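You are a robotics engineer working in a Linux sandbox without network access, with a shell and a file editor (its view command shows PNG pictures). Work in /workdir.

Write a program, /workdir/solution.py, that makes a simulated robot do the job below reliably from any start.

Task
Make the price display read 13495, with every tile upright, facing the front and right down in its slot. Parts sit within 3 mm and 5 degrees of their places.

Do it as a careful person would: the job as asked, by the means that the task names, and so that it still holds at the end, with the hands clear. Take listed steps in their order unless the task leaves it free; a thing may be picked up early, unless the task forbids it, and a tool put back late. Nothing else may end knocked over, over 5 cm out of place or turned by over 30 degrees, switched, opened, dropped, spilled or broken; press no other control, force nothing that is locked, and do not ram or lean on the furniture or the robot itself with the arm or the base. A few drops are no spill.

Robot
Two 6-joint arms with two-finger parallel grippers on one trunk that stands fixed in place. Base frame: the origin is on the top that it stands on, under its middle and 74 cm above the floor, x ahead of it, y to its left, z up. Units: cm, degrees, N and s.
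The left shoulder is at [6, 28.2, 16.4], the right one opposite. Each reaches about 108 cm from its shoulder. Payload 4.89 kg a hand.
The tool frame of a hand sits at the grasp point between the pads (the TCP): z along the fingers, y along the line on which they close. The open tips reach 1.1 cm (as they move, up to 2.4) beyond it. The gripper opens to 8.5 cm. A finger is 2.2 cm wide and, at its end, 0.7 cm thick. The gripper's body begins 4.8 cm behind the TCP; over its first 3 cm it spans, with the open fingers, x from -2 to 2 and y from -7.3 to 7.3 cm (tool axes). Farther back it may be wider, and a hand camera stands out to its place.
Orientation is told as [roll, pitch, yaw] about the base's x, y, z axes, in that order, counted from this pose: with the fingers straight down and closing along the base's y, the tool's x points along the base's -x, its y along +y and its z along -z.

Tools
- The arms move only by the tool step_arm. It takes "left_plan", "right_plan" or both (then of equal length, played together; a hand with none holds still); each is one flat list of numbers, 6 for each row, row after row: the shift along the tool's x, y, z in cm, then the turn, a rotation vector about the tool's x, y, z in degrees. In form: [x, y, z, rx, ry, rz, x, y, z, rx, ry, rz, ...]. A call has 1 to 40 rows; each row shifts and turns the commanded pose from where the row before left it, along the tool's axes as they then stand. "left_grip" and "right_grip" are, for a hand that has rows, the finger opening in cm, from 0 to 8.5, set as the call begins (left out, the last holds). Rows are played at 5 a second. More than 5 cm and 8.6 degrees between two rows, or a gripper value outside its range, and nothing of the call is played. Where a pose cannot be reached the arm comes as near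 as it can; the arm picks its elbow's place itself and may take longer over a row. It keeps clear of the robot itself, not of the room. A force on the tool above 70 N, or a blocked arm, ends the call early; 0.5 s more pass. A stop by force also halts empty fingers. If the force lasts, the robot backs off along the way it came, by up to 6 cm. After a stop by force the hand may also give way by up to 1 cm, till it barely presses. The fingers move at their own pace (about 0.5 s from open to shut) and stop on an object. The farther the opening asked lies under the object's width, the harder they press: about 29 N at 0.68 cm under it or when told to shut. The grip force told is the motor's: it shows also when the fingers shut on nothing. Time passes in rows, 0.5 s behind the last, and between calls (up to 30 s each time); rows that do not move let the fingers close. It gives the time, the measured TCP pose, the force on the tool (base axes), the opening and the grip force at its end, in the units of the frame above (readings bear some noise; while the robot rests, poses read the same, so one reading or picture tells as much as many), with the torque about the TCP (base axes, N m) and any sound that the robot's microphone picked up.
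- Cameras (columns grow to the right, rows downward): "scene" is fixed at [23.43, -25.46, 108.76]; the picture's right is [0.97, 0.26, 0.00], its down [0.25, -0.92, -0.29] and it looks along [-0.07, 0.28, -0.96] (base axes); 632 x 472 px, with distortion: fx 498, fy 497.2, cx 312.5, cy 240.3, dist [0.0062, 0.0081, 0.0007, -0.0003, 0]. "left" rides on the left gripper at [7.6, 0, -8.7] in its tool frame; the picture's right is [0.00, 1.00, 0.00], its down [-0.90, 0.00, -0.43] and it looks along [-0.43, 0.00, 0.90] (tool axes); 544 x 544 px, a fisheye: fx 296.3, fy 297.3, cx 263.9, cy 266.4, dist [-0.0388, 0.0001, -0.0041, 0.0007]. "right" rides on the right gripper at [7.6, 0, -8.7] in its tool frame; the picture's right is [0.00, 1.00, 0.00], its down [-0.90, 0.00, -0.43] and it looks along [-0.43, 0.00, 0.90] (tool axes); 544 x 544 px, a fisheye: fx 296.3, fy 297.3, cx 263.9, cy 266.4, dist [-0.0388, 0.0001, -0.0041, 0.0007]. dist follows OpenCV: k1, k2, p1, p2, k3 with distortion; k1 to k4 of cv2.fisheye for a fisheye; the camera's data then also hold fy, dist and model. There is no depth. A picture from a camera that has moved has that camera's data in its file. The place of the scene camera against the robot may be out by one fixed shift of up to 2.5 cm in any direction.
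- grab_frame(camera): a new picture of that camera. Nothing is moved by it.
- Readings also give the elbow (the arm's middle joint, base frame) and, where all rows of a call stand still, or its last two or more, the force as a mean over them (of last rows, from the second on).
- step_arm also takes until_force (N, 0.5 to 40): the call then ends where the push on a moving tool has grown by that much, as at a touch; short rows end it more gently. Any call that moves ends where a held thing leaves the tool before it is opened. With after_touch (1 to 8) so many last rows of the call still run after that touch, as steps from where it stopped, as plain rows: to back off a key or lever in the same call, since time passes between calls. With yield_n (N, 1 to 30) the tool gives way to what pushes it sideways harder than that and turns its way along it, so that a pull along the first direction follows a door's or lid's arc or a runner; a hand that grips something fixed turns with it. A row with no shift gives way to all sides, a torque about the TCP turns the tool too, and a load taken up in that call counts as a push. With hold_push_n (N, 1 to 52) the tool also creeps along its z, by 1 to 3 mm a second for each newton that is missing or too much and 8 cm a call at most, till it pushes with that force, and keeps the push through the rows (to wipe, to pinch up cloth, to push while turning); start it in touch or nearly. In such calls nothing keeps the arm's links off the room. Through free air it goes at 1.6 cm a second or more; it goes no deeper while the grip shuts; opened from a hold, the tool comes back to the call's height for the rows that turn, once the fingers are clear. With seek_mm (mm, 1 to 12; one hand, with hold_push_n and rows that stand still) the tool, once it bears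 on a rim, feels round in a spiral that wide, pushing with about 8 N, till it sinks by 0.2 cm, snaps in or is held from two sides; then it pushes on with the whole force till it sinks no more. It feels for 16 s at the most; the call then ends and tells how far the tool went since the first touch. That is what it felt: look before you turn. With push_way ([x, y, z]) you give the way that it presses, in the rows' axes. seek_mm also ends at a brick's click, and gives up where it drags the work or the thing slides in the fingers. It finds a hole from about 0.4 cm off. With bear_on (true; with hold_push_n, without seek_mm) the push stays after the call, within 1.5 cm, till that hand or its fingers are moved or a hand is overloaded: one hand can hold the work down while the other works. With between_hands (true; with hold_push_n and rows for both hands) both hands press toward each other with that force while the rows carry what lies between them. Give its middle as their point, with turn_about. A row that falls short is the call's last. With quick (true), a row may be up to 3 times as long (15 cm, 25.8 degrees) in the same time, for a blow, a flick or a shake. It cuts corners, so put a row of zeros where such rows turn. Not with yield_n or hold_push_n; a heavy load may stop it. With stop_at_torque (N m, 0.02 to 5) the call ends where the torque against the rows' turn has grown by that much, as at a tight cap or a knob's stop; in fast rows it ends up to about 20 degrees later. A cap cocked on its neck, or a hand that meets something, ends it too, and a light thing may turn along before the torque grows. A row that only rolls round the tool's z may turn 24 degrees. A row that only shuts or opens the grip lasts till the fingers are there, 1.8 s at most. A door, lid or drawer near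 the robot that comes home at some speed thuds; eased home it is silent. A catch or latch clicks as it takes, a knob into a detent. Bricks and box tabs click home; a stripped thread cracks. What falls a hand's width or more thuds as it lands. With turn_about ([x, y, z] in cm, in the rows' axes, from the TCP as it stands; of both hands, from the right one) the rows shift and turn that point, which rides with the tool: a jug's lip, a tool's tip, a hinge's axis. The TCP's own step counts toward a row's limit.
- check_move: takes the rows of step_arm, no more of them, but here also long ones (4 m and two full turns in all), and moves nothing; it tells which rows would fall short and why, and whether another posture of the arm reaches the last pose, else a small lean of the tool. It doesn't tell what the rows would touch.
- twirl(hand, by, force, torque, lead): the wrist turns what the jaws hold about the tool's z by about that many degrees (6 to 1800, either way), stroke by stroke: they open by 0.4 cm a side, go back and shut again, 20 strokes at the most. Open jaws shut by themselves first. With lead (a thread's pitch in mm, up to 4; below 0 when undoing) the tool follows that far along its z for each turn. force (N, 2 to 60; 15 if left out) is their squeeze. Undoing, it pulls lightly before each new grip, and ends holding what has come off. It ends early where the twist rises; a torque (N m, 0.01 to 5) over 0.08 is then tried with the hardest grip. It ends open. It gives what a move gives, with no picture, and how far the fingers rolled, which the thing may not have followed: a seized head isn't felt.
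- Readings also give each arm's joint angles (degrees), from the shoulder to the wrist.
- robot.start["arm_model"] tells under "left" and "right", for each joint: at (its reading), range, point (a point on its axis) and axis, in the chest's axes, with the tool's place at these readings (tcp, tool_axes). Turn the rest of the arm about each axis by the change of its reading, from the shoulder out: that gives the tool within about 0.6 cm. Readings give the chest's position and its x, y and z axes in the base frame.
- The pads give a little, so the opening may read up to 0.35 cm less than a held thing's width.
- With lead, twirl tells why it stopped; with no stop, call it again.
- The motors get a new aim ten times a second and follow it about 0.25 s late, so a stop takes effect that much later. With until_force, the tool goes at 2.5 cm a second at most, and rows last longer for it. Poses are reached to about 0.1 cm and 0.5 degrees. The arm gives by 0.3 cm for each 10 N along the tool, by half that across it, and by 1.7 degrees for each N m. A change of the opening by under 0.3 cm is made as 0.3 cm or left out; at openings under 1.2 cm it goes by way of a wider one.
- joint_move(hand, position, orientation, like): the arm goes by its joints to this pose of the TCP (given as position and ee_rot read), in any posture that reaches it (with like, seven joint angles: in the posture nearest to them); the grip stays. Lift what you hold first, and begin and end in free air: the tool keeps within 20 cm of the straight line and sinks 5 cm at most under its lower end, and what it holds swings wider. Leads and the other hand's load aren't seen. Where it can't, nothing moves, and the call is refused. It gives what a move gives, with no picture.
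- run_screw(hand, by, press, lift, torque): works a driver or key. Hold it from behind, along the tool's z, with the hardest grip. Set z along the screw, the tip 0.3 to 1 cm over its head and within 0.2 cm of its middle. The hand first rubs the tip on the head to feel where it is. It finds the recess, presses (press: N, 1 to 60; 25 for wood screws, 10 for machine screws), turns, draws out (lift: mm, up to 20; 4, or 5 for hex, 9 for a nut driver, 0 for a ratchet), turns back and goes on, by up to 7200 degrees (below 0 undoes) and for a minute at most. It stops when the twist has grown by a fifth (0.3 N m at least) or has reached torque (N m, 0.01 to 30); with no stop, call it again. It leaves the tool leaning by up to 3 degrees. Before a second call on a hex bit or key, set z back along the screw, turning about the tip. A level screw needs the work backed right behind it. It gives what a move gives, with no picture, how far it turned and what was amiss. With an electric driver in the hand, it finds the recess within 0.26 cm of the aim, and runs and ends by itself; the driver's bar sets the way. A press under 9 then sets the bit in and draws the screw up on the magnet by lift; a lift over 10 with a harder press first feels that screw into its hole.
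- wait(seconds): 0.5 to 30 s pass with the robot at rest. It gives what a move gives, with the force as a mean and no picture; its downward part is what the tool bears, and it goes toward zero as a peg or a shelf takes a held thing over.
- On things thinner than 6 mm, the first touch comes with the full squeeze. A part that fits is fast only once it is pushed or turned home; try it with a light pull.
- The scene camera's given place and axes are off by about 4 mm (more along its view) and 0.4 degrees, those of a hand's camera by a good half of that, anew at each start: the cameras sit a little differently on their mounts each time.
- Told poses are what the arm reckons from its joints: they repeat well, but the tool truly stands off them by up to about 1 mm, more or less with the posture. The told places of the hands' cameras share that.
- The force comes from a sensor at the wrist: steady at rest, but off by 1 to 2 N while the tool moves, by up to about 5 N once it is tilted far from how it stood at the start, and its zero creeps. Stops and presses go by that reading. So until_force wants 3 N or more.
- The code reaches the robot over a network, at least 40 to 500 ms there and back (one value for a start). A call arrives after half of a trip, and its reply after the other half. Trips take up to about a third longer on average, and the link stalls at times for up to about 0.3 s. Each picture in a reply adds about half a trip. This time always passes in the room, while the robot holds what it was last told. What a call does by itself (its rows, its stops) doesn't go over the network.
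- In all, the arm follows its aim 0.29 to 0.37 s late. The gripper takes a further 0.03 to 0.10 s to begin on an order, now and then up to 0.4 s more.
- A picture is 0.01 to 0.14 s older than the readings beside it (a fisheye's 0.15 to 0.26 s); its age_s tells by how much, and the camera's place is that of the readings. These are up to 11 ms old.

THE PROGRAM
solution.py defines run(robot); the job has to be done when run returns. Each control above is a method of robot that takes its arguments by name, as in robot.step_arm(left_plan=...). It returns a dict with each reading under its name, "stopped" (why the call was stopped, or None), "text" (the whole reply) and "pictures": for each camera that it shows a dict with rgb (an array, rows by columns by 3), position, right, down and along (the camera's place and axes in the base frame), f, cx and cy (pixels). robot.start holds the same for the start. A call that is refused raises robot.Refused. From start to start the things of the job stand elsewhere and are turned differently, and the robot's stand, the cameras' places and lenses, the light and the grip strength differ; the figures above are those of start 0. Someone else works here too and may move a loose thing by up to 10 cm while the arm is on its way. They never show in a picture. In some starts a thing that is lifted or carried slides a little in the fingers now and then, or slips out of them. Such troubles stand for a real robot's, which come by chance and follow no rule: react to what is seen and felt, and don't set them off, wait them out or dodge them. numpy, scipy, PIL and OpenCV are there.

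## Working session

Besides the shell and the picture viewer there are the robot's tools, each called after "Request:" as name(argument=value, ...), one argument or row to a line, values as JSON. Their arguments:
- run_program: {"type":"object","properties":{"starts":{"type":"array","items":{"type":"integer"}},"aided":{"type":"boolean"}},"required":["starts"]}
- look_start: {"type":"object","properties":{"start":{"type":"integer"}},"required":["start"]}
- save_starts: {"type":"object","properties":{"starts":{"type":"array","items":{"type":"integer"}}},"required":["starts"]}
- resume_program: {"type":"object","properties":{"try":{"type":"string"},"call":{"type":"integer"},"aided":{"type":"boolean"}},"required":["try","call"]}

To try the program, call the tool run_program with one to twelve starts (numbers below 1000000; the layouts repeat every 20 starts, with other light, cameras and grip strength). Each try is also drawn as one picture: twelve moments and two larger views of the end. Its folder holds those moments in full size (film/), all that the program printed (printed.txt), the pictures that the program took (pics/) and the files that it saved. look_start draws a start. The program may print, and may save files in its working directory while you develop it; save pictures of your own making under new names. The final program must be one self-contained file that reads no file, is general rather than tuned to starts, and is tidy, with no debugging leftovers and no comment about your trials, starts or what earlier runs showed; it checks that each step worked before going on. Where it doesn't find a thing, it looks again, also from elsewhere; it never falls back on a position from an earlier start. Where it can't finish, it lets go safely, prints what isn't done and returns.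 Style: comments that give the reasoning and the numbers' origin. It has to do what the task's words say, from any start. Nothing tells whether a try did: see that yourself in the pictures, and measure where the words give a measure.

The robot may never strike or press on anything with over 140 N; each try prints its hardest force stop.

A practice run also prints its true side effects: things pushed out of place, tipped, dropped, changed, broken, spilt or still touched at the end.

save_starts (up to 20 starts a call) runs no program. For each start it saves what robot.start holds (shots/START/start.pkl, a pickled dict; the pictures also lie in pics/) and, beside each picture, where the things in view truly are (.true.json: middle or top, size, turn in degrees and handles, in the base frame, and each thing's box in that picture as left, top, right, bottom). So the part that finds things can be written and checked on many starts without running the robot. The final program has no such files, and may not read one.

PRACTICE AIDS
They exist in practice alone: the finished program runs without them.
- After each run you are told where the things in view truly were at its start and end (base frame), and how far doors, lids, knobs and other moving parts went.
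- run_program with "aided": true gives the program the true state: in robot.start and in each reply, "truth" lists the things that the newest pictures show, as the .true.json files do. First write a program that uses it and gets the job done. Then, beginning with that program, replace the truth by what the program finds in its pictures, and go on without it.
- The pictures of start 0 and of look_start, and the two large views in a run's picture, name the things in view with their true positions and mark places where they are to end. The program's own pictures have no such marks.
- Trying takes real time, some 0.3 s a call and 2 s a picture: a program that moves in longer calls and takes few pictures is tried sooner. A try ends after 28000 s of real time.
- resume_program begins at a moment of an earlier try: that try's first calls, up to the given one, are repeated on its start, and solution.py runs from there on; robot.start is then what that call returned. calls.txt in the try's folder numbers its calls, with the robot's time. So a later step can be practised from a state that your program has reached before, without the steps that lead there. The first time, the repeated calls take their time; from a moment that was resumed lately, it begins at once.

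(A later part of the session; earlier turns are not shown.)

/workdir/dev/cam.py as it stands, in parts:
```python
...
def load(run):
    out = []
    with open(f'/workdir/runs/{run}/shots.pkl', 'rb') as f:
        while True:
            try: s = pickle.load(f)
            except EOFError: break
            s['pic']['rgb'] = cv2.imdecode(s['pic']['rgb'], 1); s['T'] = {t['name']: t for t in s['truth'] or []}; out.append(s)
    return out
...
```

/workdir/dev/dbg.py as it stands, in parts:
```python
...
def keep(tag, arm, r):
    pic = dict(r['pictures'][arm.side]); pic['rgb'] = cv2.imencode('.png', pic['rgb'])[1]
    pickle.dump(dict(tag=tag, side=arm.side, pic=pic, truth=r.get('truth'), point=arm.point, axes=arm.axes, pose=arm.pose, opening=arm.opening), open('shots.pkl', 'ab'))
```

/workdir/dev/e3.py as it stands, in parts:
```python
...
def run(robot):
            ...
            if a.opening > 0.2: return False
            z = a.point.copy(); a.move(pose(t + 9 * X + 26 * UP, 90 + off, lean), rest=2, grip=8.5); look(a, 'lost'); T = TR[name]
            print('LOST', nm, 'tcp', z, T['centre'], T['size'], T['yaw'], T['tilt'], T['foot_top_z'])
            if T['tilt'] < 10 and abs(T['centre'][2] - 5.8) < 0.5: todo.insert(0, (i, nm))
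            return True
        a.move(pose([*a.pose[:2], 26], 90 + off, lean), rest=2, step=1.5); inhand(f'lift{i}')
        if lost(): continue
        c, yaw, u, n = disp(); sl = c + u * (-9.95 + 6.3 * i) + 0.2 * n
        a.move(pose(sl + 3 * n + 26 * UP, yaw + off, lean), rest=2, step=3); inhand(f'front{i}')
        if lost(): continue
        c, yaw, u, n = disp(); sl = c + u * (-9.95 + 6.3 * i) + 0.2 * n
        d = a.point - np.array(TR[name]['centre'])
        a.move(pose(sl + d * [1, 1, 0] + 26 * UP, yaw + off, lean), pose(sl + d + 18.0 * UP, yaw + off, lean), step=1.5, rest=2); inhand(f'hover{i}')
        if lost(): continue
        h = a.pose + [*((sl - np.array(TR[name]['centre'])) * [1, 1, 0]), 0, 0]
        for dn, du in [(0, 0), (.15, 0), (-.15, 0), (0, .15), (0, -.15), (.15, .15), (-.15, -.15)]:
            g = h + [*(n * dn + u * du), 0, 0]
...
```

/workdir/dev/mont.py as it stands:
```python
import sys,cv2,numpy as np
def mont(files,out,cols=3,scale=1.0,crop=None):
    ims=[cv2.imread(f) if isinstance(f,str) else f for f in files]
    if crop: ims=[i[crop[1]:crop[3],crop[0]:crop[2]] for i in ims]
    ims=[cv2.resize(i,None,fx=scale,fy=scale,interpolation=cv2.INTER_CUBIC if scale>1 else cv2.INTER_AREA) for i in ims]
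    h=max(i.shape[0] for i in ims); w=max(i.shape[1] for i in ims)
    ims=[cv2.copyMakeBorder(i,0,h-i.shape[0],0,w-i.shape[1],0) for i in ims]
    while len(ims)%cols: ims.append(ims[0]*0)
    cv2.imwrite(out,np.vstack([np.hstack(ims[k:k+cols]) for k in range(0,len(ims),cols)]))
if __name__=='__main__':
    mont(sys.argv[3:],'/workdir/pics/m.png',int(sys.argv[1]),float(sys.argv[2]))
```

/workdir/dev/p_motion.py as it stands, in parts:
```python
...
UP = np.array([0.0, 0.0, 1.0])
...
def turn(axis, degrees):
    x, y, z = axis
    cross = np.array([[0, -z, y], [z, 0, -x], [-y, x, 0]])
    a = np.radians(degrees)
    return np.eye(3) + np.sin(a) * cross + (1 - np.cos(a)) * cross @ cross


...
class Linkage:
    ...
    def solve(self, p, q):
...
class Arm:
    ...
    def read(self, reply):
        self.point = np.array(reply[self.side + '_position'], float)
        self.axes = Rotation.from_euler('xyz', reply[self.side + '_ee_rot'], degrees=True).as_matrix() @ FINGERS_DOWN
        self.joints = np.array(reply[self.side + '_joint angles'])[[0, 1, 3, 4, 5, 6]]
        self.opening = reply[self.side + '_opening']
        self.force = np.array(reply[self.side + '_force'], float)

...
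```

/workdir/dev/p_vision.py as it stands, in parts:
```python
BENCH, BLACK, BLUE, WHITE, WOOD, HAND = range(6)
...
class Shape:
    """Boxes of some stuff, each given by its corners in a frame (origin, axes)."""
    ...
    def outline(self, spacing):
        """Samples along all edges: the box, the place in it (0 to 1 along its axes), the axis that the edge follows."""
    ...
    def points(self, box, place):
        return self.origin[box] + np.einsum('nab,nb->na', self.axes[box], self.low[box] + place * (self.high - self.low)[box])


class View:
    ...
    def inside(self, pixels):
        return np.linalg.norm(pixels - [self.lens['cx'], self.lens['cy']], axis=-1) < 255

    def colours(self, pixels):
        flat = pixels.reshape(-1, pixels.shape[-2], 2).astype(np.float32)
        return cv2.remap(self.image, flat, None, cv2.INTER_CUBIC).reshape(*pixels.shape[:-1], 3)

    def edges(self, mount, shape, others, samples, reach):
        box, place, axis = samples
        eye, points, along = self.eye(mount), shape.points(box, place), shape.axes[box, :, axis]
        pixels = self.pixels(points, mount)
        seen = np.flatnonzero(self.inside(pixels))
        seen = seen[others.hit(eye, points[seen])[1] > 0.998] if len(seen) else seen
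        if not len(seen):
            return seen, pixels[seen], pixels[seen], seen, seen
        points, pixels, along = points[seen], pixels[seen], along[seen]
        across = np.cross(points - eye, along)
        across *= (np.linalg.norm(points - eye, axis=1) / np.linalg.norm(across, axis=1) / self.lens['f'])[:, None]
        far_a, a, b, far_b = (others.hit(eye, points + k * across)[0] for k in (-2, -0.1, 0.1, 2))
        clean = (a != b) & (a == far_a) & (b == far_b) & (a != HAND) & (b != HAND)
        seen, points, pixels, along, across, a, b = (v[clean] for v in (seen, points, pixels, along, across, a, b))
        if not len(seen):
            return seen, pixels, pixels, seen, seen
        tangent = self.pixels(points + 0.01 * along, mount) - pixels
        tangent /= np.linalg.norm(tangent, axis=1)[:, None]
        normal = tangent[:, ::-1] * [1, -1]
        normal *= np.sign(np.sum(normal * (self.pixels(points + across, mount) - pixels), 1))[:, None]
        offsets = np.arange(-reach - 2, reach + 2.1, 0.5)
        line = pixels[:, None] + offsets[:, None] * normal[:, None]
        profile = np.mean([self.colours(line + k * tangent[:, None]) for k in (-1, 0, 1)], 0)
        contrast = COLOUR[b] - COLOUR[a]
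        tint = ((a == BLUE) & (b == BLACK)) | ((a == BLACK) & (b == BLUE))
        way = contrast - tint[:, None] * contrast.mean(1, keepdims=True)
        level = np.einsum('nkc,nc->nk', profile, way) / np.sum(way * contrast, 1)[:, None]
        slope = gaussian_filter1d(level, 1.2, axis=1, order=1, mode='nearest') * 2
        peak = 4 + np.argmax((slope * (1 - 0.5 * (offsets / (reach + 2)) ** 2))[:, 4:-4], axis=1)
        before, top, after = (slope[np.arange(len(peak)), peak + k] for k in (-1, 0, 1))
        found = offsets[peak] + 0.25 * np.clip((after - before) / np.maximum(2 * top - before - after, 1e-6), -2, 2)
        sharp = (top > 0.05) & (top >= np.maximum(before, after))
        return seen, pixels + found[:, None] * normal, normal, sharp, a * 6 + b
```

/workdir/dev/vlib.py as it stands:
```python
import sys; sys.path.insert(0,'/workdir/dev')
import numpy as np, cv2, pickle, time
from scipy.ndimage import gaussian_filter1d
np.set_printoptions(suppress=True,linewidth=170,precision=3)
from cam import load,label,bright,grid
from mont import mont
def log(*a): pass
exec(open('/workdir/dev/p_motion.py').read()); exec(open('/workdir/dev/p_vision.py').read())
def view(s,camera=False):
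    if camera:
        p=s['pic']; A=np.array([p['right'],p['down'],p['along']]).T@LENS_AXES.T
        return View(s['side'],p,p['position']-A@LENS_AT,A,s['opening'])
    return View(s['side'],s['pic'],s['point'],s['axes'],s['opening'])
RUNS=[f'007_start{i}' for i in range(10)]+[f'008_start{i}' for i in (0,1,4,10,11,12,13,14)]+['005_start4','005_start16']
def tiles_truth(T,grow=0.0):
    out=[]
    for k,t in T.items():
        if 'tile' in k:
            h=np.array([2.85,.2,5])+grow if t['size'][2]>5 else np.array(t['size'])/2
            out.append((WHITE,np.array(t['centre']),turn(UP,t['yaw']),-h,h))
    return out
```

View /workdir/pics/m.png

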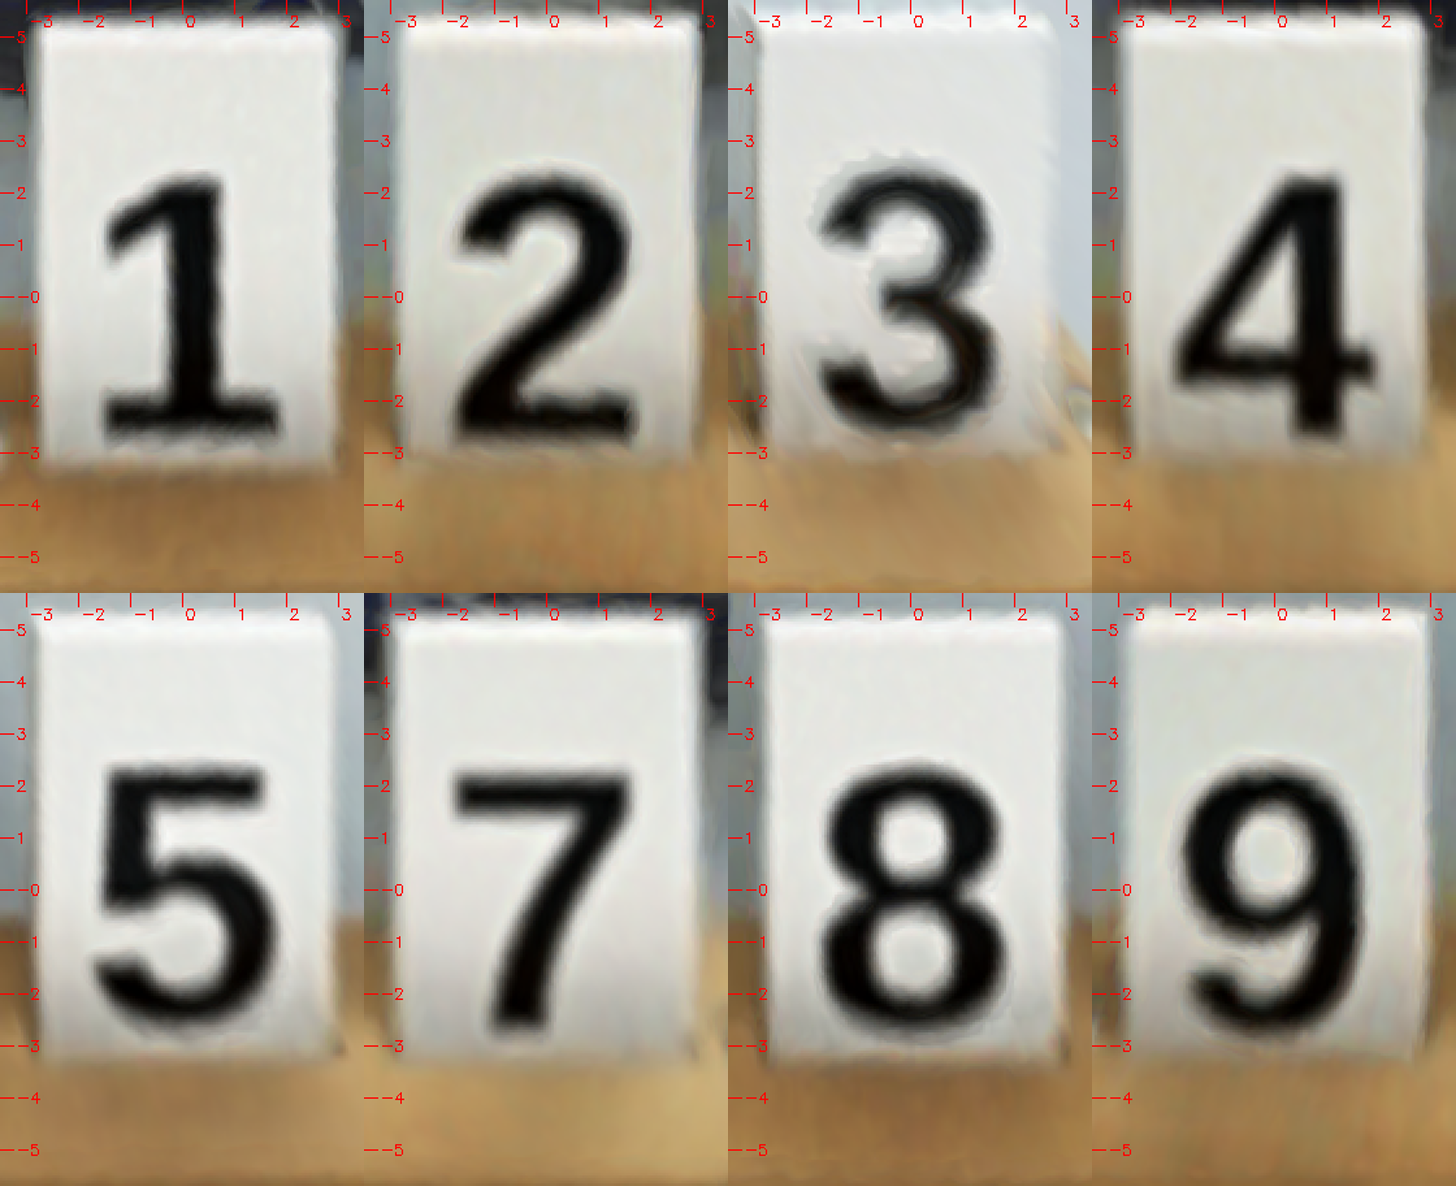

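```bash
cd /workdir/dev
python - <<'E'
s=open('p_vision.py').read()
a=s.index("        sharp = (top > 0.05)")
s=s[:a]+'''        found += 0.4 * (np.isin(b, (BLACK, BLUE)) * 1 - np.isin(a, (BLACK, BLUE)))
        sharp = (top > 0.05) & (top >= np.maximum(before, after))
        return box[seen][sharp], place[seen][sharp], (pixels + found[:, None] * normal)[sharp], normal[sharp], len(seen)

    def flatten(self, mount, centre, right, up, half_width, half_height):
        across, down = (np.arange(-round(h / GRAIN), round(h / GRAIN) + 1) * GRAIN for h in (half_width, half_height))
        pixels = self.pixels(centre + across[None, :, None] * right - down[:, None, None] * up, mount)
        return self.colours(pixels) * self.inside(pixels)[..., None]


def fit(views, model, guess, spread, others=(), reaches=(4, 2, 2), spacing=0.7):
    guess = np.array(guess, float)
    x, samples = guess.copy(), Shape(model(guess)[0]).outline(spacing)
    for reach in reaches:
        boxes, mounts = model(x)
        found = [v.edges(mounts[v.side], Shape(boxes), Shape([*boxes, *v.hand, *others]), samples, reach) for v in views]

        def misses(y):
            boxes, mounts = model(y)
            shape = Shape(boxes)
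            return np.concatenate([np.sum((v.pixels(shape.points(box, place), mounts[v.side]) - pixels) * normal, 1)
                                   for v, (box, place, pixels, normal, _) in zip(views, found)])

        slopes = np.array([(misses(x + 1e-3 * e) - misses(x)) / 1e-3 for e in np.eye(len(x))])
        for scale in (1, 0.5, 0.25, 0.25):
            miss = misses(x)
            weighted = slopes / (1 + (miss / (scale * reach)) ** 2)
            x -= np.linalg.solve(weighted @ slopes.T + np.diag(np.power(spread, -2.0)), weighted @ miss + (x - guess) / np.square(spread))
    return x, np.sum(np.abs(misses(x)) < 1) / max(sum(f[4] for f in found), 1)


def display_boxes(place):
    origin, axes = np.array([place[0], place[1], 0]), turn(UP, place[2] - 90)
    parts = [(BLACK, (-5.25, -19.1, 0.4), (5.25, 19.1, 1.4)), (BLUE, (-0.6, -19.2, 1.4), (-0.2, 19.2, 12.4)),
             (BLUE, (-0.2, -19.2, 1.4), (0.8, 19.2, 5.4)), (BLUE, (-0.2, -19.2, 5.4), (0.8, -12.4, 12.4))]
    parts += [(BLUE, (-0.2, u - 0.7, 5.4), (0.8, u + 0.7, 12.4)) for u in -6.8 + 6.3 * np.arange(5)]
    return [(stuff, origin, axes, low, high) for stuff, low, high in parts]


def blueness(rgb):
    return np.clip(4 * (rgb[..., 2] - np.maximum(rgb[..., 0], rgb[..., 1])) / (rgb[..., 2] + 20) - 0.8, 0, 1)


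def seek_display(views, mounts):
    grid = np.stack(np.meshgrid(np.arange(-10, 70, 0.5), np.arange(-60, 70, 0.5), 0, indexing='ij'), -1)[:, :, 0]
    column = 0
    for view in views:
        for z, weight in [(z, 0.1) for z in np.linspace(2, 12, 10)] + [(0, -0.3), (13.5, -0.3)]:
            pixels = view.pixels(grid + z * UP, mounts[view.side])
            column += weight * blueness(view.colours(pixels)) * view.inside(pixels) / len(views)
    best = (-1, None)
    for yaw in range(44, 137, 2):
        along = np.arange(-23, 23.1, 0.25)
        kernel = np.zeros((97, 97))
        cells = np.round(48 + 2 * along[:, None] * turn(UP, yaw)[:2, 0]).astype(int)
        np.add.at(kernel, tuple(cells.T), np.where(np.abs(along) < 19.2, 1, -1) / 153)
        score = cv2.filter2D(column, -1, kernel, borderType=cv2.BORDER_CONSTANT)
        at = np.unravel_index(score.argmax(), score.shape)
        best = max(best, (score[at], (*grid[at][:2], yaw)), key=lambda b: b[0])
    return best


GRAIN = 0.15
STROKES = {
    1: [[-13, 11, 2, 19, 2, -23], [-11, -23, 15, -23]],
    2: [[-12, 13, -7, 19, 0, 20, 8, 18, 11, 10, 7, 1, -7, -12, -12, -23, 12, -23]],
    3: [[-12, 14, -7, 19, 0, 20, 8, 17, 10, 10, 6, 1, -2, -1, 7, -4, 12, -12, 8, -21, 0, -23, -8, -21, -13, -16]],
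    4: [[8, -23, 8, 19, 5, 19, -15, -13, 16, -13]],
    5: [[11, 19, -10, 19, -11, 0, -3, 2, 5, 2, 11, -4, 12, -12, 8, -21, 0, -23, -8, -21, -12, -17]],
    6: [[-12, -10, -8, -1, 1, 3, 10, -1, 12, -11, 9, -21, 1, -23, -8, -20, -12, -10, -12, 4, -7, 16, 1, 20, 8, 18, 11, 14]],
    7: [[-14, 19, 12, 19, 3, 3, -3, -12, -5, -23]],
    8: [[0, -1, -8, 2, -11, 10, -8, 18, 0, 20, 9, 18, 12, 10, 9, 2, 0, -1, -9, -4, -12, -12, -9, -21, 0, -23, 10, -21, 13, -12, 10, -4, 0, -1]],
    9: [[12, 6, 8, -3, -1, -7, -10, -3, -12, 7, -9, 17, -1, 20, 8, 16, 12, 6, 12, -8, 7, -20, -1, -23, -8, -22, -11, -18]],
    0: [[0, 20, 8, 16, 12, 5, 12, -8, 8, -20, 0, -23, -8, -20, -12, -8, -12, 5, -8, 16, 0, 20]]}


def draw_digit(strokes):
    sheet = np.full((41 * 15, 33 * 15), 255, np.uint8)
    cv2.polylines(sheet, [(np.reshape(s, (-1, 2)) * [10, -10] + [247, 307]).astype(np.int32) for s in strokes], False, 0, 82)
    return cv2.GaussianBlur(cv2.resize(sheet, (33, 41), interpolation=cv2.INTER_AREA).astype(np.float32), (0, 0), 0.7)


DIGITS = [draw_digit(STROKES[digit]) for digit in range(10)]


def match_digits(view, mount, centre, right, up, slack_across, slack_up):
    face = view.flatten(mount, centre, right, up, 16 * GRAIN + slack_across, 20 * GRAIN + slack_up)[..., 0]
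    face = face + np.random.default_rng(0).normal(0, 8, face.shape)
    return np.array([cv2.matchTemplate(face.astype(np.float32), digit, cv2.TM_CCOEFF_NORMED) for digit in DIGITS])


def seek_tiles(view, mount):
    eye, sights = view.eye(mount), []
    for x in np.arange(10, eye[0] - 8, 1.0):
        centre = np.array([x, eye[1], 5.8])
        scores = match_digits(view, mount, centre, np.array([0, 1, 0]), UP, 45, 0.6)
        best = scores.max((0, 1))
        for column in np.flatnonzero((best > 0.7) & (best == maximum_filter1d(best, 31))):
            digit, row = np.unravel_index(scores[:, :, column].argmax(), scores.shape[:2])
            ray = centre + GRAIN * np.array([0, column - len(best) // 2, scores.shape[1] // 2 - row]) - eye
            sights.append((best[column], digit, eye + ray * (5.8 - eye[2]) / ray[2]))
    return sights
'''
s=s.replace("return seen, pixels[seen], pixels[seen], seen, seen","return box[seen], place[seen], pixels[seen], pixels[seen], 0").replace("return seen, pixels, pixels, seen, seen","return box[seen], place[seen], pixels, pixels, 0")
open('p_vision.py','w').write(s)
E
sed -i 's/import gaussian_filter1d/import gaussian_filter1d, maximum_filter1d/' vlib.py
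cat > t_coarse.py <<'E'
from vlib import *
NUM=dict(one=1,two=2,three=3,four=4,five=5,seven=7,eight=8,nine=9)
Z=dict(left=np.zeros(6),right=np.zeros(6))
for run in RUNS:
    S=[s for s in load(run) if s['tag']=='survey']
    if not S: continue
    T={}
    for s in S: T.update(s['T'])
    V=[view(s) for s in S]; d=T['price display']; t=np.r_[d['centre'][:2],d['yaw']]
    t0=time.time(); sc,p=seek_display(V,Z); t1=time.time()
    x,q=fit(V,lambda x:(display_boxes(x),Z),p,[3,3,5],reaches=(8,4,2)); t2=time.time()
    one=[seek_display([v],Z) for v in V]
    sights=sorted([s for v in V for s in seek_tiles(v,Z[v.side])],key=lambda s:-s[0]); keep=[]
    for s in sights:
        if all(np.linalg.norm(s[2]-k[2])>4 for k in keep): keep.append(s)
    tt={NUM[k.split()[1]]:np.array(v['centre']) for k,v in T.items() if 'tile' in k}
    print(run,round(sc,2),(p-t).round(1),(x-t).round(2),round(q,2),[(round(float(o[0]),2),(o[1]-t).round(1).tolist()) for o in one],'|',' '.join(f'{k[1]}:{k[0]:.2f}/{np.linalg.norm(k[2]-tt.get(k[1],99)):.1f}' for k in keep),f'{t1-t0:.1f} {t2-t1:.1f} {time.time()-t2:.1f}')
E
python t_coarse.py
```

```text
007_start0 0.76 [1.  0.1 0. ] [0.23 0.37 0.4 ] 0.76 [(0.83, [1.0, 0.6, 0.0]), (0.68, [1.0, 0.1, 0.0])] | 7:0.95/0.5 2:0.95/0.5 9:0.94/0.5 1:0.93/0.7 4:0.93/0.5 3:0.93/0.5 5:0.92/0.7 8:0.91/0.5 0.2 0.1 1.2
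007_start1 0.79 [-0.1  0.  -1. ] [0.14 0.11 0.93] 0.44 [(0.83, [-2.1, 1.0, -1.0]), (0.78, [0.9, 0.0, 1.0])] | 7:0.93/0.5 2:0.92/0.7 3:0.92/0.3 1:0.92/0.4 4:0.91/0.4 9:0.91/0.4 5:0.90/0.3 8:0.90/0.3 0.2 0.0 1.0
007_start2 0.78 [0.7 0.2 0. ] [0.72 0.07 0.18] 0.25 [(0.84, [1.7, 0.2, 0.0]), (0.79, [0.7, 0.2, 0.0])] | 7:0.95/0.2 8:0.93/0.7 4:0.93/0.9 5:0.93/0.7 1:0.93/0.7 3:0.93/0.6 2:0.92/1.2 9:0.92/1.2 0.2 0.0 1.0
007_start3 0.76 [ 0.7  0.4 -1. ] [-0.14  0.22  0.65] 0.53 [(0.83, [0.2, 0.4, 1.0]), (0.73, [0.7, 0.4, -1.0])] | 1:0.92/0.1 2:0.91/0.2 7:0.91/0.2 9:0.91/0.3 4:0.90/0.4 3:0.90/0.1 5:0.90/0.1 8:0.90/0.1 0.2 0.0 1.1
007_start4 0.71 [ 0.6  0.4 -1. ] [-0.19  0.34  0.29] 0.76 [(0.8, [0.6, 0.4, -1.0]), (0.63, [0.6, 0.4, -1.0])] | 2:0.92/0.3 1:0.91/0.2 4:0.91/0.1 3:0.91/0.3 9:0.90/0.3 7:0.90/0.2 5:0.87/0.3 8:0.86/0.3 0.2 0.0 1.0
007_start5 0.8 [ 0.6 -0.3  1. ] [ 0.11 -0.07  0.12] 0.62 [(0.8, [1.1, 0.7, 1.0]), (0.82, [1.1, -0.3, 1.0])] | 7:0.92/0.4 4:0.92/0.2 3:0.91/0.3 1:0.91/0.3 9:0.89/0.5 2:0.89/0.5 8:0.88/0.3 5:0.87/0.3 0.2 0.0 0.9
007_start6 0.83 [0.6 0.  1. ] [ 0.   -0.32 -0.01] 0.75 [(0.83, [-1.9, 0.0, -1.0]), (0.85, [0.6, -0.5, -1.0])] | 7:0.91/0.2 2:0.91/0.2 9:0.91/0.2 4:0.90/0.2 3:0.88/0.2 1:0.88/0.5 8:0.85/0.4 5:0.84/0.2 0.2 0.0 1.0
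007_start7 0.78 [0.7 0.1 0. ] [ 0.1   0.18 -0.81] 0.48 [(0.79, [-0.8, 0.6, -8.0]), (0.82, [0.7, 0.1, 0.0])] | 4:0.91/0.4 7:0.91/0.4 1:0.90/0.5 3:0.89/0.4 9:0.89/0.4 5:0.88/0.5 8:0.88/0.4 2:0.88/0.5 0.2 0.0 1.0
007_start8 0.83 [ 0.8 -0.5  0. ] [-0.07 -0.17  0.48] 0.66 [(0.86, [0.8, 0.0, 0.0]), (0.81, [0.3, 0.0, 0.0])] | 3:0.93/0.2 2:0.93/0.5 7:0.92/0.4 1:0.91/0.2 9:0.91/0.5 4:0.91/0.4 5:0.90/0.2 8:0.89/0.2 0.2 0.0 1.0
007_start9 0.77 [ 0.7 -0.1  0. ] [-0.06  0.11  0.45] 0.61 [(0.83, [0.7, -0.1, 0.0]), (0.7, [0.7, -0.1, 0.0])] | 7:0.94/0.2 1:0.94/0.1 3:0.93/0.1 2:0.93/0.3 9:0.93/0.2 5:0.92/0.1 4:0.92/0.3 8:0.91/0.1 0.2 0.0 1.1
008_start0 0.34 [1.  0.2 0. ] [0.32 0.38 0.39] 0.79 [(0.0, [-25.5, -63.8, -54.0]), (0.68, [1.0, 0.2, 0.0])] | 7:0.95/0.5 9:0.94/0.5 4:0.93/0.5 1:0.93/0.7 8:0.92/137.0 5:0.92/0.7 2:0.92/0.5 0.3 0.0 1.3
008_start1 0.79 [0.9 0.5 1. ] [0.22 0.13 1.23] 0.44 [(0.84, [-2.1, 1.5, -1.0]), (0.78, [0.9, 0.0, 1.0])] | 7:0.93/0.5 1:0.92/0.4 2:0.92/0.6 3:0.91/0.3 9:0.91/0.4 4:0.90/0.4 5:0.90/0.4 8:0.89/0.3 0.3 0.0 1.0
008_start4 0.46 [ 0.6  0.4 -1. ] [-0.18  0.53 -0.03] 0.66 [(0.34, [0.1, -5.1, -1.0]), (0.64, [0.6, 0.9, -1.0])] | 9:0.91/0.4 7:0.90/0.7 2:0.90/0.5 4:0.89/0.5 1:0.88/1.0 0.2 0.0 1.0
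008_start10 0.32 [ 0.7  0.4 -1. ] [-0.19  0.47  0.69] 0.46 [(0.0, [-27.3, -68.1, -51.0]), (0.65, [0.7, 0.4, -1.0])] | 7:0.95/0.3 1:0.94/0.3 9:0.93/0.3 4:0.93/0.2 2:0.93/0.4 8:0.92/136.9 0.3 0.0 1.1
008_start11 0.8 [0.4 0.4 1. ] [-0.03  0.09  0.87] 0.53 [(0.87, [0.9, -0.1, 1.0]), (0.78, [0.4, 0.4, 1.0])] | 7:0.92/0.2 2:0.92/0.3 1:0.91/0.4 4:0.91/0.2 9:0.89/0.4 8:0.88/0.4 5:0.88/0.4 0.2 0.0 1.0
008_start12 0.81 [ 0.3 -0.1 -1. ] [-0.15  0.1   0.29] 0.43 [(0.84, [0.3, -0.1, -1.0]), (0.82, [0.8, -0.6, 1.0])] | 3:0.91/0.3 1:0.90/0.2 2:0.90/0.2 4:0.89/0.1 7:0.89/0.1 9:0.87/0.1 5:0.86/0.3 8:0.85/0.1 0.2 0.0 1.0
008_start13 0.37 [-4.3  0.4 -8. ] [-4.51  0.21 -1.15] 0.32 [(0.74, [-4.3, 0.4, -8.0]), (0.0, [-23.3, -56.6, -44.0])] | 2:0.94/172.3 1:0.94/0.4 7:0.94/161.9 4:0.93/0.6 3:0.93/0.8 5:0.92/0.6 8:0.92/0.5 0.2 0.0 0.9
008_start14 0.81 [0.8 0.3 0. ] [ 0.26 -0.04  0.07] 0.42 [(0.85, [1.3, 0.3, 0.0]), (0.82, [0.8, -0.2, 0.0])] | 1:0.94/0.7 7:0.94/0.3 5:0.93/0.8 8:0.93/0.8 2:0.93/0.4 4:0.93/0.7 3:0.92/0.8 9:0.92/0.4 0.2 0.0 1.0
005_start4 0.73 [ 0.6  0.4 -1. ] [-0.15  0.17  0.23] 0.68 [(0.81, [0.6, 0.4, -1.0]), (0.65, [0.6, 0.4, -1.0])] | 2:0.93/0.3 1:0.92/0.2 7:0.91/0.2 9:0.91/0.2 3:0.91/0.3 4:0.90/0.1 8:0.89/0.2 5:0.87/0.3 0.2 0.0 1.0
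005_start16 0.83 [0.6 0.1 1. ] [-0.07  0.06  0.39] 0.66 [(0.82, [0.6, 0.1, 1.0]), (0.85, [0.6, 0.1, 1.0])] | 7:0.93/0.2 2:0.90/0.2 4:0.90/0.2 1:0.90/0.2 9:0.88/0.2 3:0.88/0.5 8:0.86/0.4 5:0.84/0.4 0.2 0.0 1.0
```

```bash
cd /workdir/dev && cat > /tmp/v4.py <<'E'
import sys; sys.path.insert(0,'/workdir/dev')
from vlib import *
g,X=pickle.load(open('ba.pkl','rb'))
NAMES=['one','three','four','nine','five']
ims=[];ims2=[]
for run,x in list(X.items())[:10]:
    S=load(run); i=int(run[-1])%5
    for tag in ('inspect','over'):
        s=[s for s in S if s['tag']==f'{tag}{i}'][0]; v=view(s); m=x[3:9] if s['side']=='left' else x[9:15]
        c=v.pixels(np.array(s['T'][f'digit {NAMES[i]} tile']['centre']),m)
        ims.append(cv2.getRectSubPix(np.ascontiguousarray(s['pic']['rgb'][...,::-1]),(150,190),tuple(c.tolist())))
mont(ims[0::2]+ims[1::2],'/workdir/pics/m.png',10,1.25)
for run,x in list(X.items())[:13]:
    S=load(run)
    for i in ((0,3) if int(run[-1])%2 else (1,4)):
        s=[s for s in S if s['tag']==f'front{i}'][0]; v=view(s); m=x[3:9] if s['side']=='left' else x[9:15]
        t=s['T'][f'digit {NAMES[i]} tile']; e=turn(UP,s['pose'][3])[:,0]*-1
        c=v.pixels(np.array(t['centre'])-5*UP+2.85*e,m)
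        im=cv2.getRectSubPix(np.ascontiguousarray(s['pic']['rgb'][...,::-1]),(41,81),tuple(c.tolist())); im=cv2.resize(im,None,fx=3.5,fy=3.5,interpolation=cv2.INTER_CUBIC)
        cv2.line(im,(0,141),(30,141),(0,0,255)); cv2.line(im,(71,0),(71,30),(0,0,255)); cv2.putText(im,f"{run[2:3]}{run[9:]} {s['pose'][4]:.0f}",(3,270),0,.5,(0,255,255)); ims2.append(im)
mont(ims2,'/workdir/pics/m2.png',13,1)
E
python /tmp/v4.py
```

```text
Traceback (most recent call last):
  File "/tmp/v4.py", line 9, in <module>
    s=[s for s in S if s['tag']==f'{tag}{i}'][0]; v=view(s); m=x[3:9] if s['side']=='left' else x[9:15]
      ~~~~~~~~~~~~~~~~~~~~~~~~~~~~~~~~~~~~~~~^^^
IndexError: list index out of range
```

View /workdir/pics/m.png

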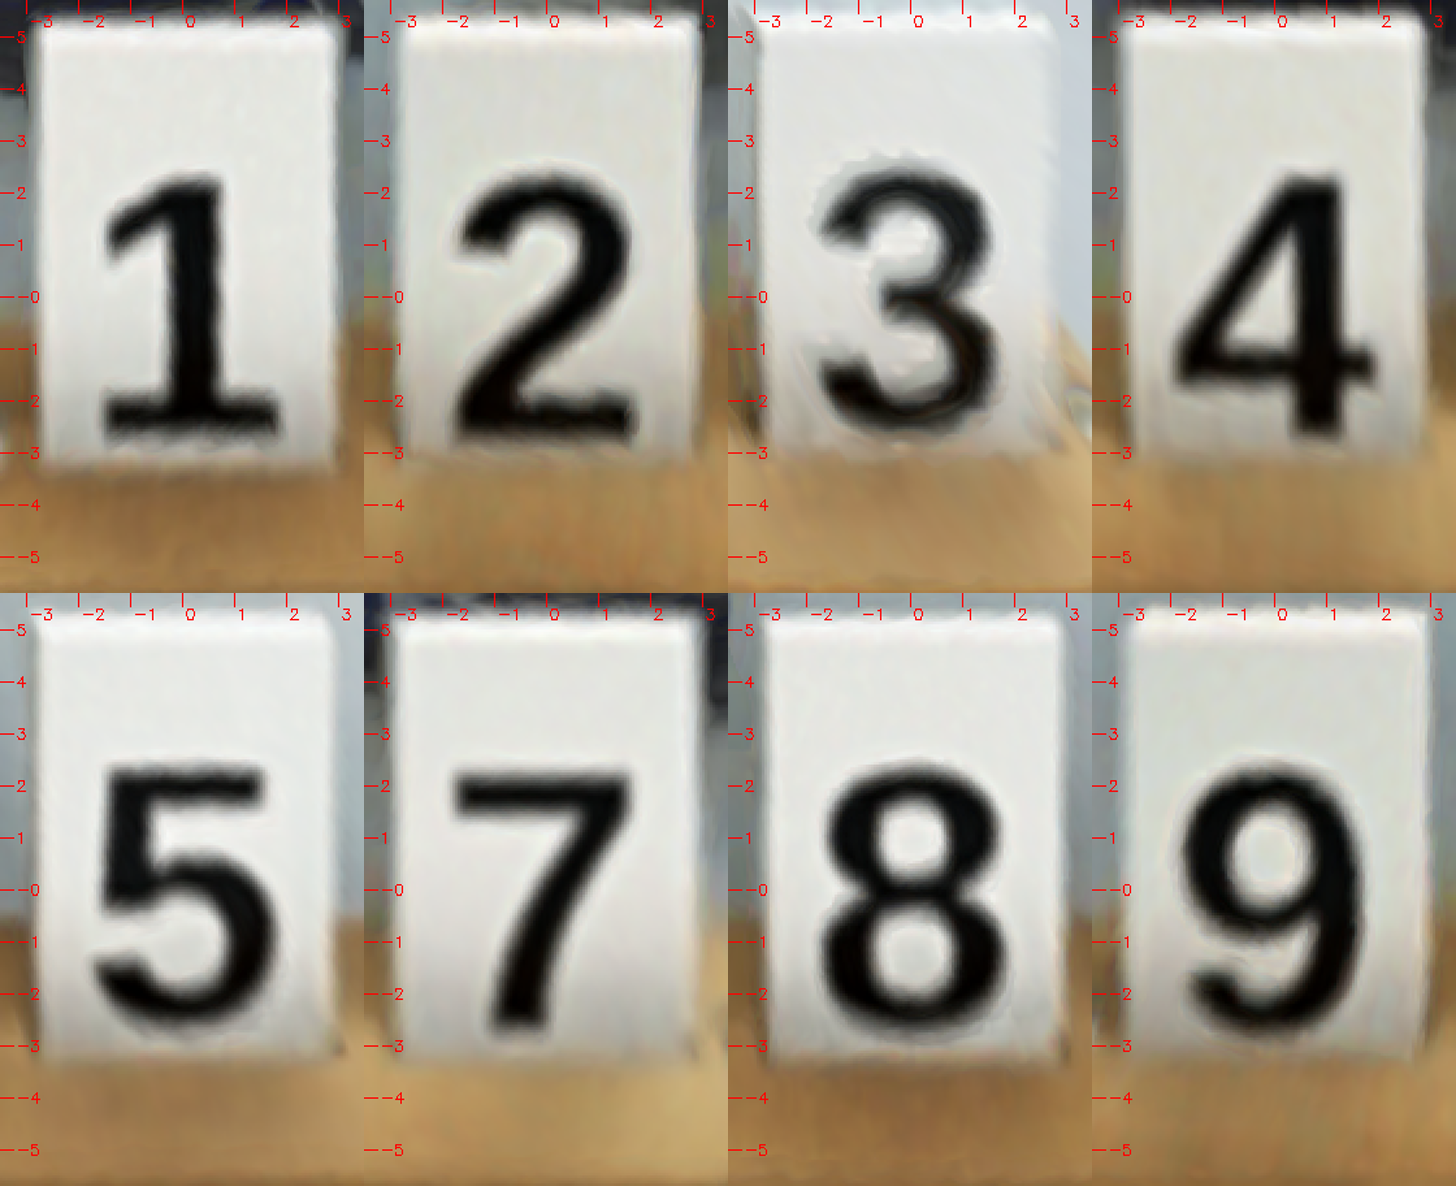

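View /workdir/pics/m2.png

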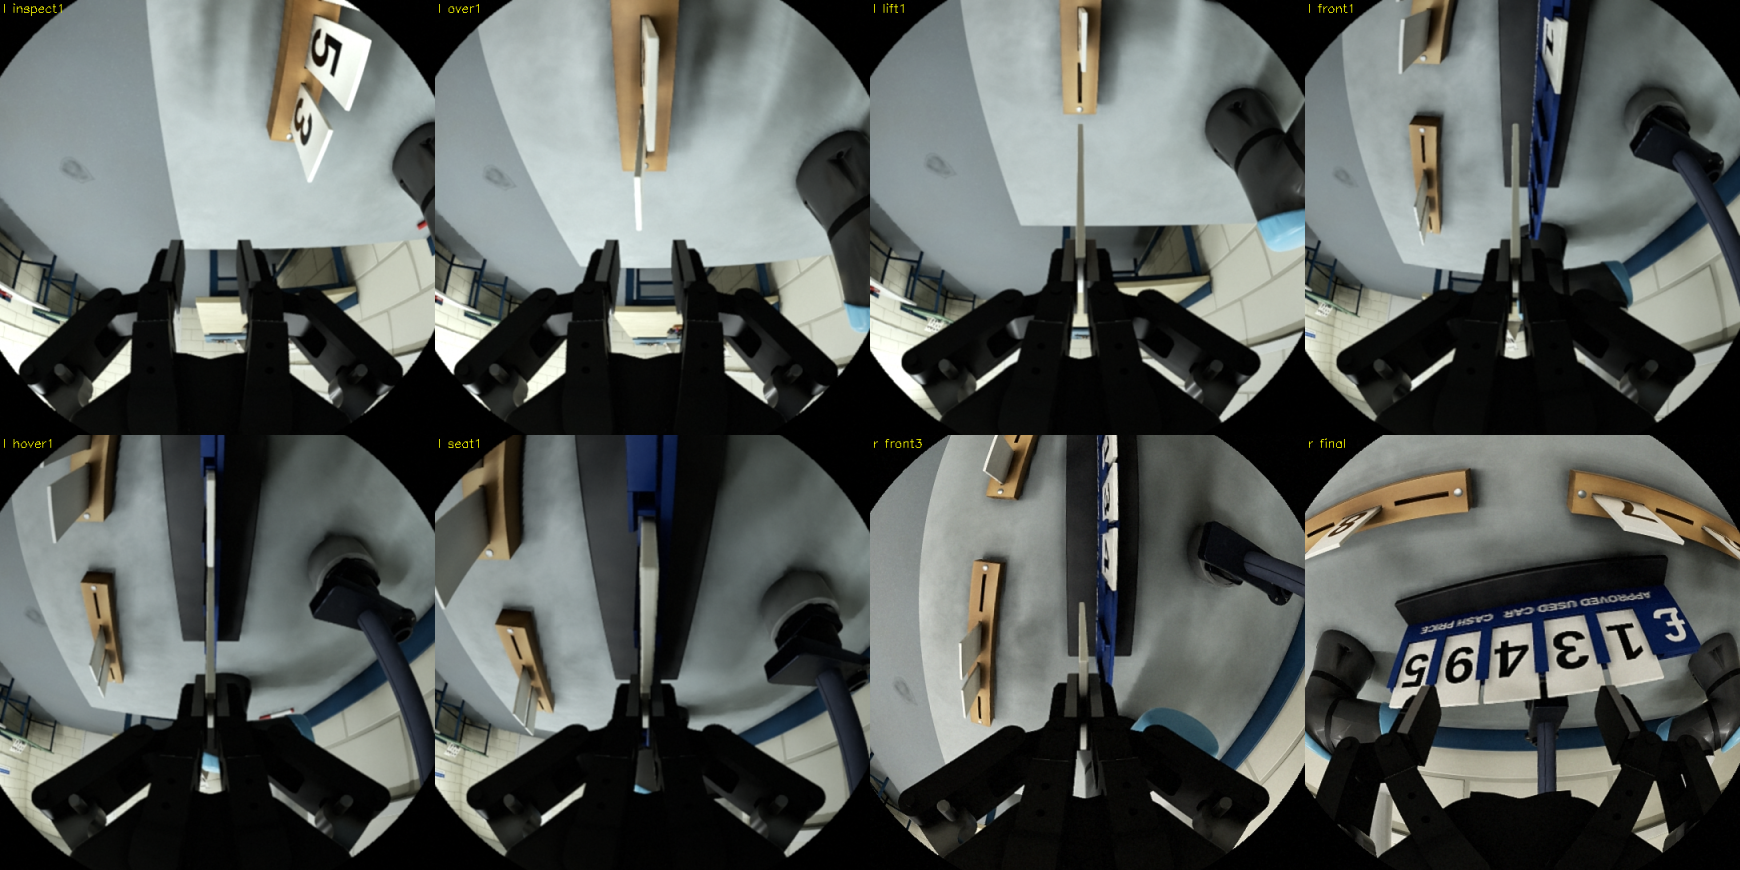

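```bash
cd /workdir/dev && python - <<'E'
s=open('/tmp/v4.py').read()
s=s.replace("i=int(run[-1])%5","i=int(run[-1])%5 if int(run[-1])>1 else 0").replace("        s=[s for s in S if s['tag']==f'front{i}'][0]; v=","        if not any(s['tag']==f'front{i}' for s in S): continue\n        s=[s for s in S if s['tag']==f'front{i}'][0]; v=")
s=s.replace("mont(ims2,'/workdir/pics/m2.png',13,1)","mont(ims2,'/workdir/pics/m2.png',13,1); mont(['/workdir/pics/m.png','/workdir/pics/m2.png'],'/workdir/pics/m.png',1,1)")
open('/tmp/v4.py','w').write(s)
E
python /tmp/v4.py && echo ok
```

```text
Traceback (most recent call last):
  File "/tmp/v4.py", line 9, in <module>
    s=[s for s in S if s['tag']==f'{tag}{i}'][0]; v=view(s); m=x[3:9] if s['side']=='left' else x[9:15]
      ~~~~~~~~~~~~~~~~~~~~~~~~~~~~~~~~~~~~~~~^^^
IndexError: list index out of range
```

```bash
cd /workdir/dev && python - <<'E'
s=open('/tmp/v4.py').read()
s=s.replace("i=int(run[-1])%5 if int(run[-1])>1 else 0","i=[int(s['tag'][-1]) for s in S if s['tag'][:4]=='over']; i=i[int(run[-1])%len(i)]")
open('/tmp/v4.py','w').write(s)
E
python /tmp/v4.py && echo ok
```

```text
ok
```

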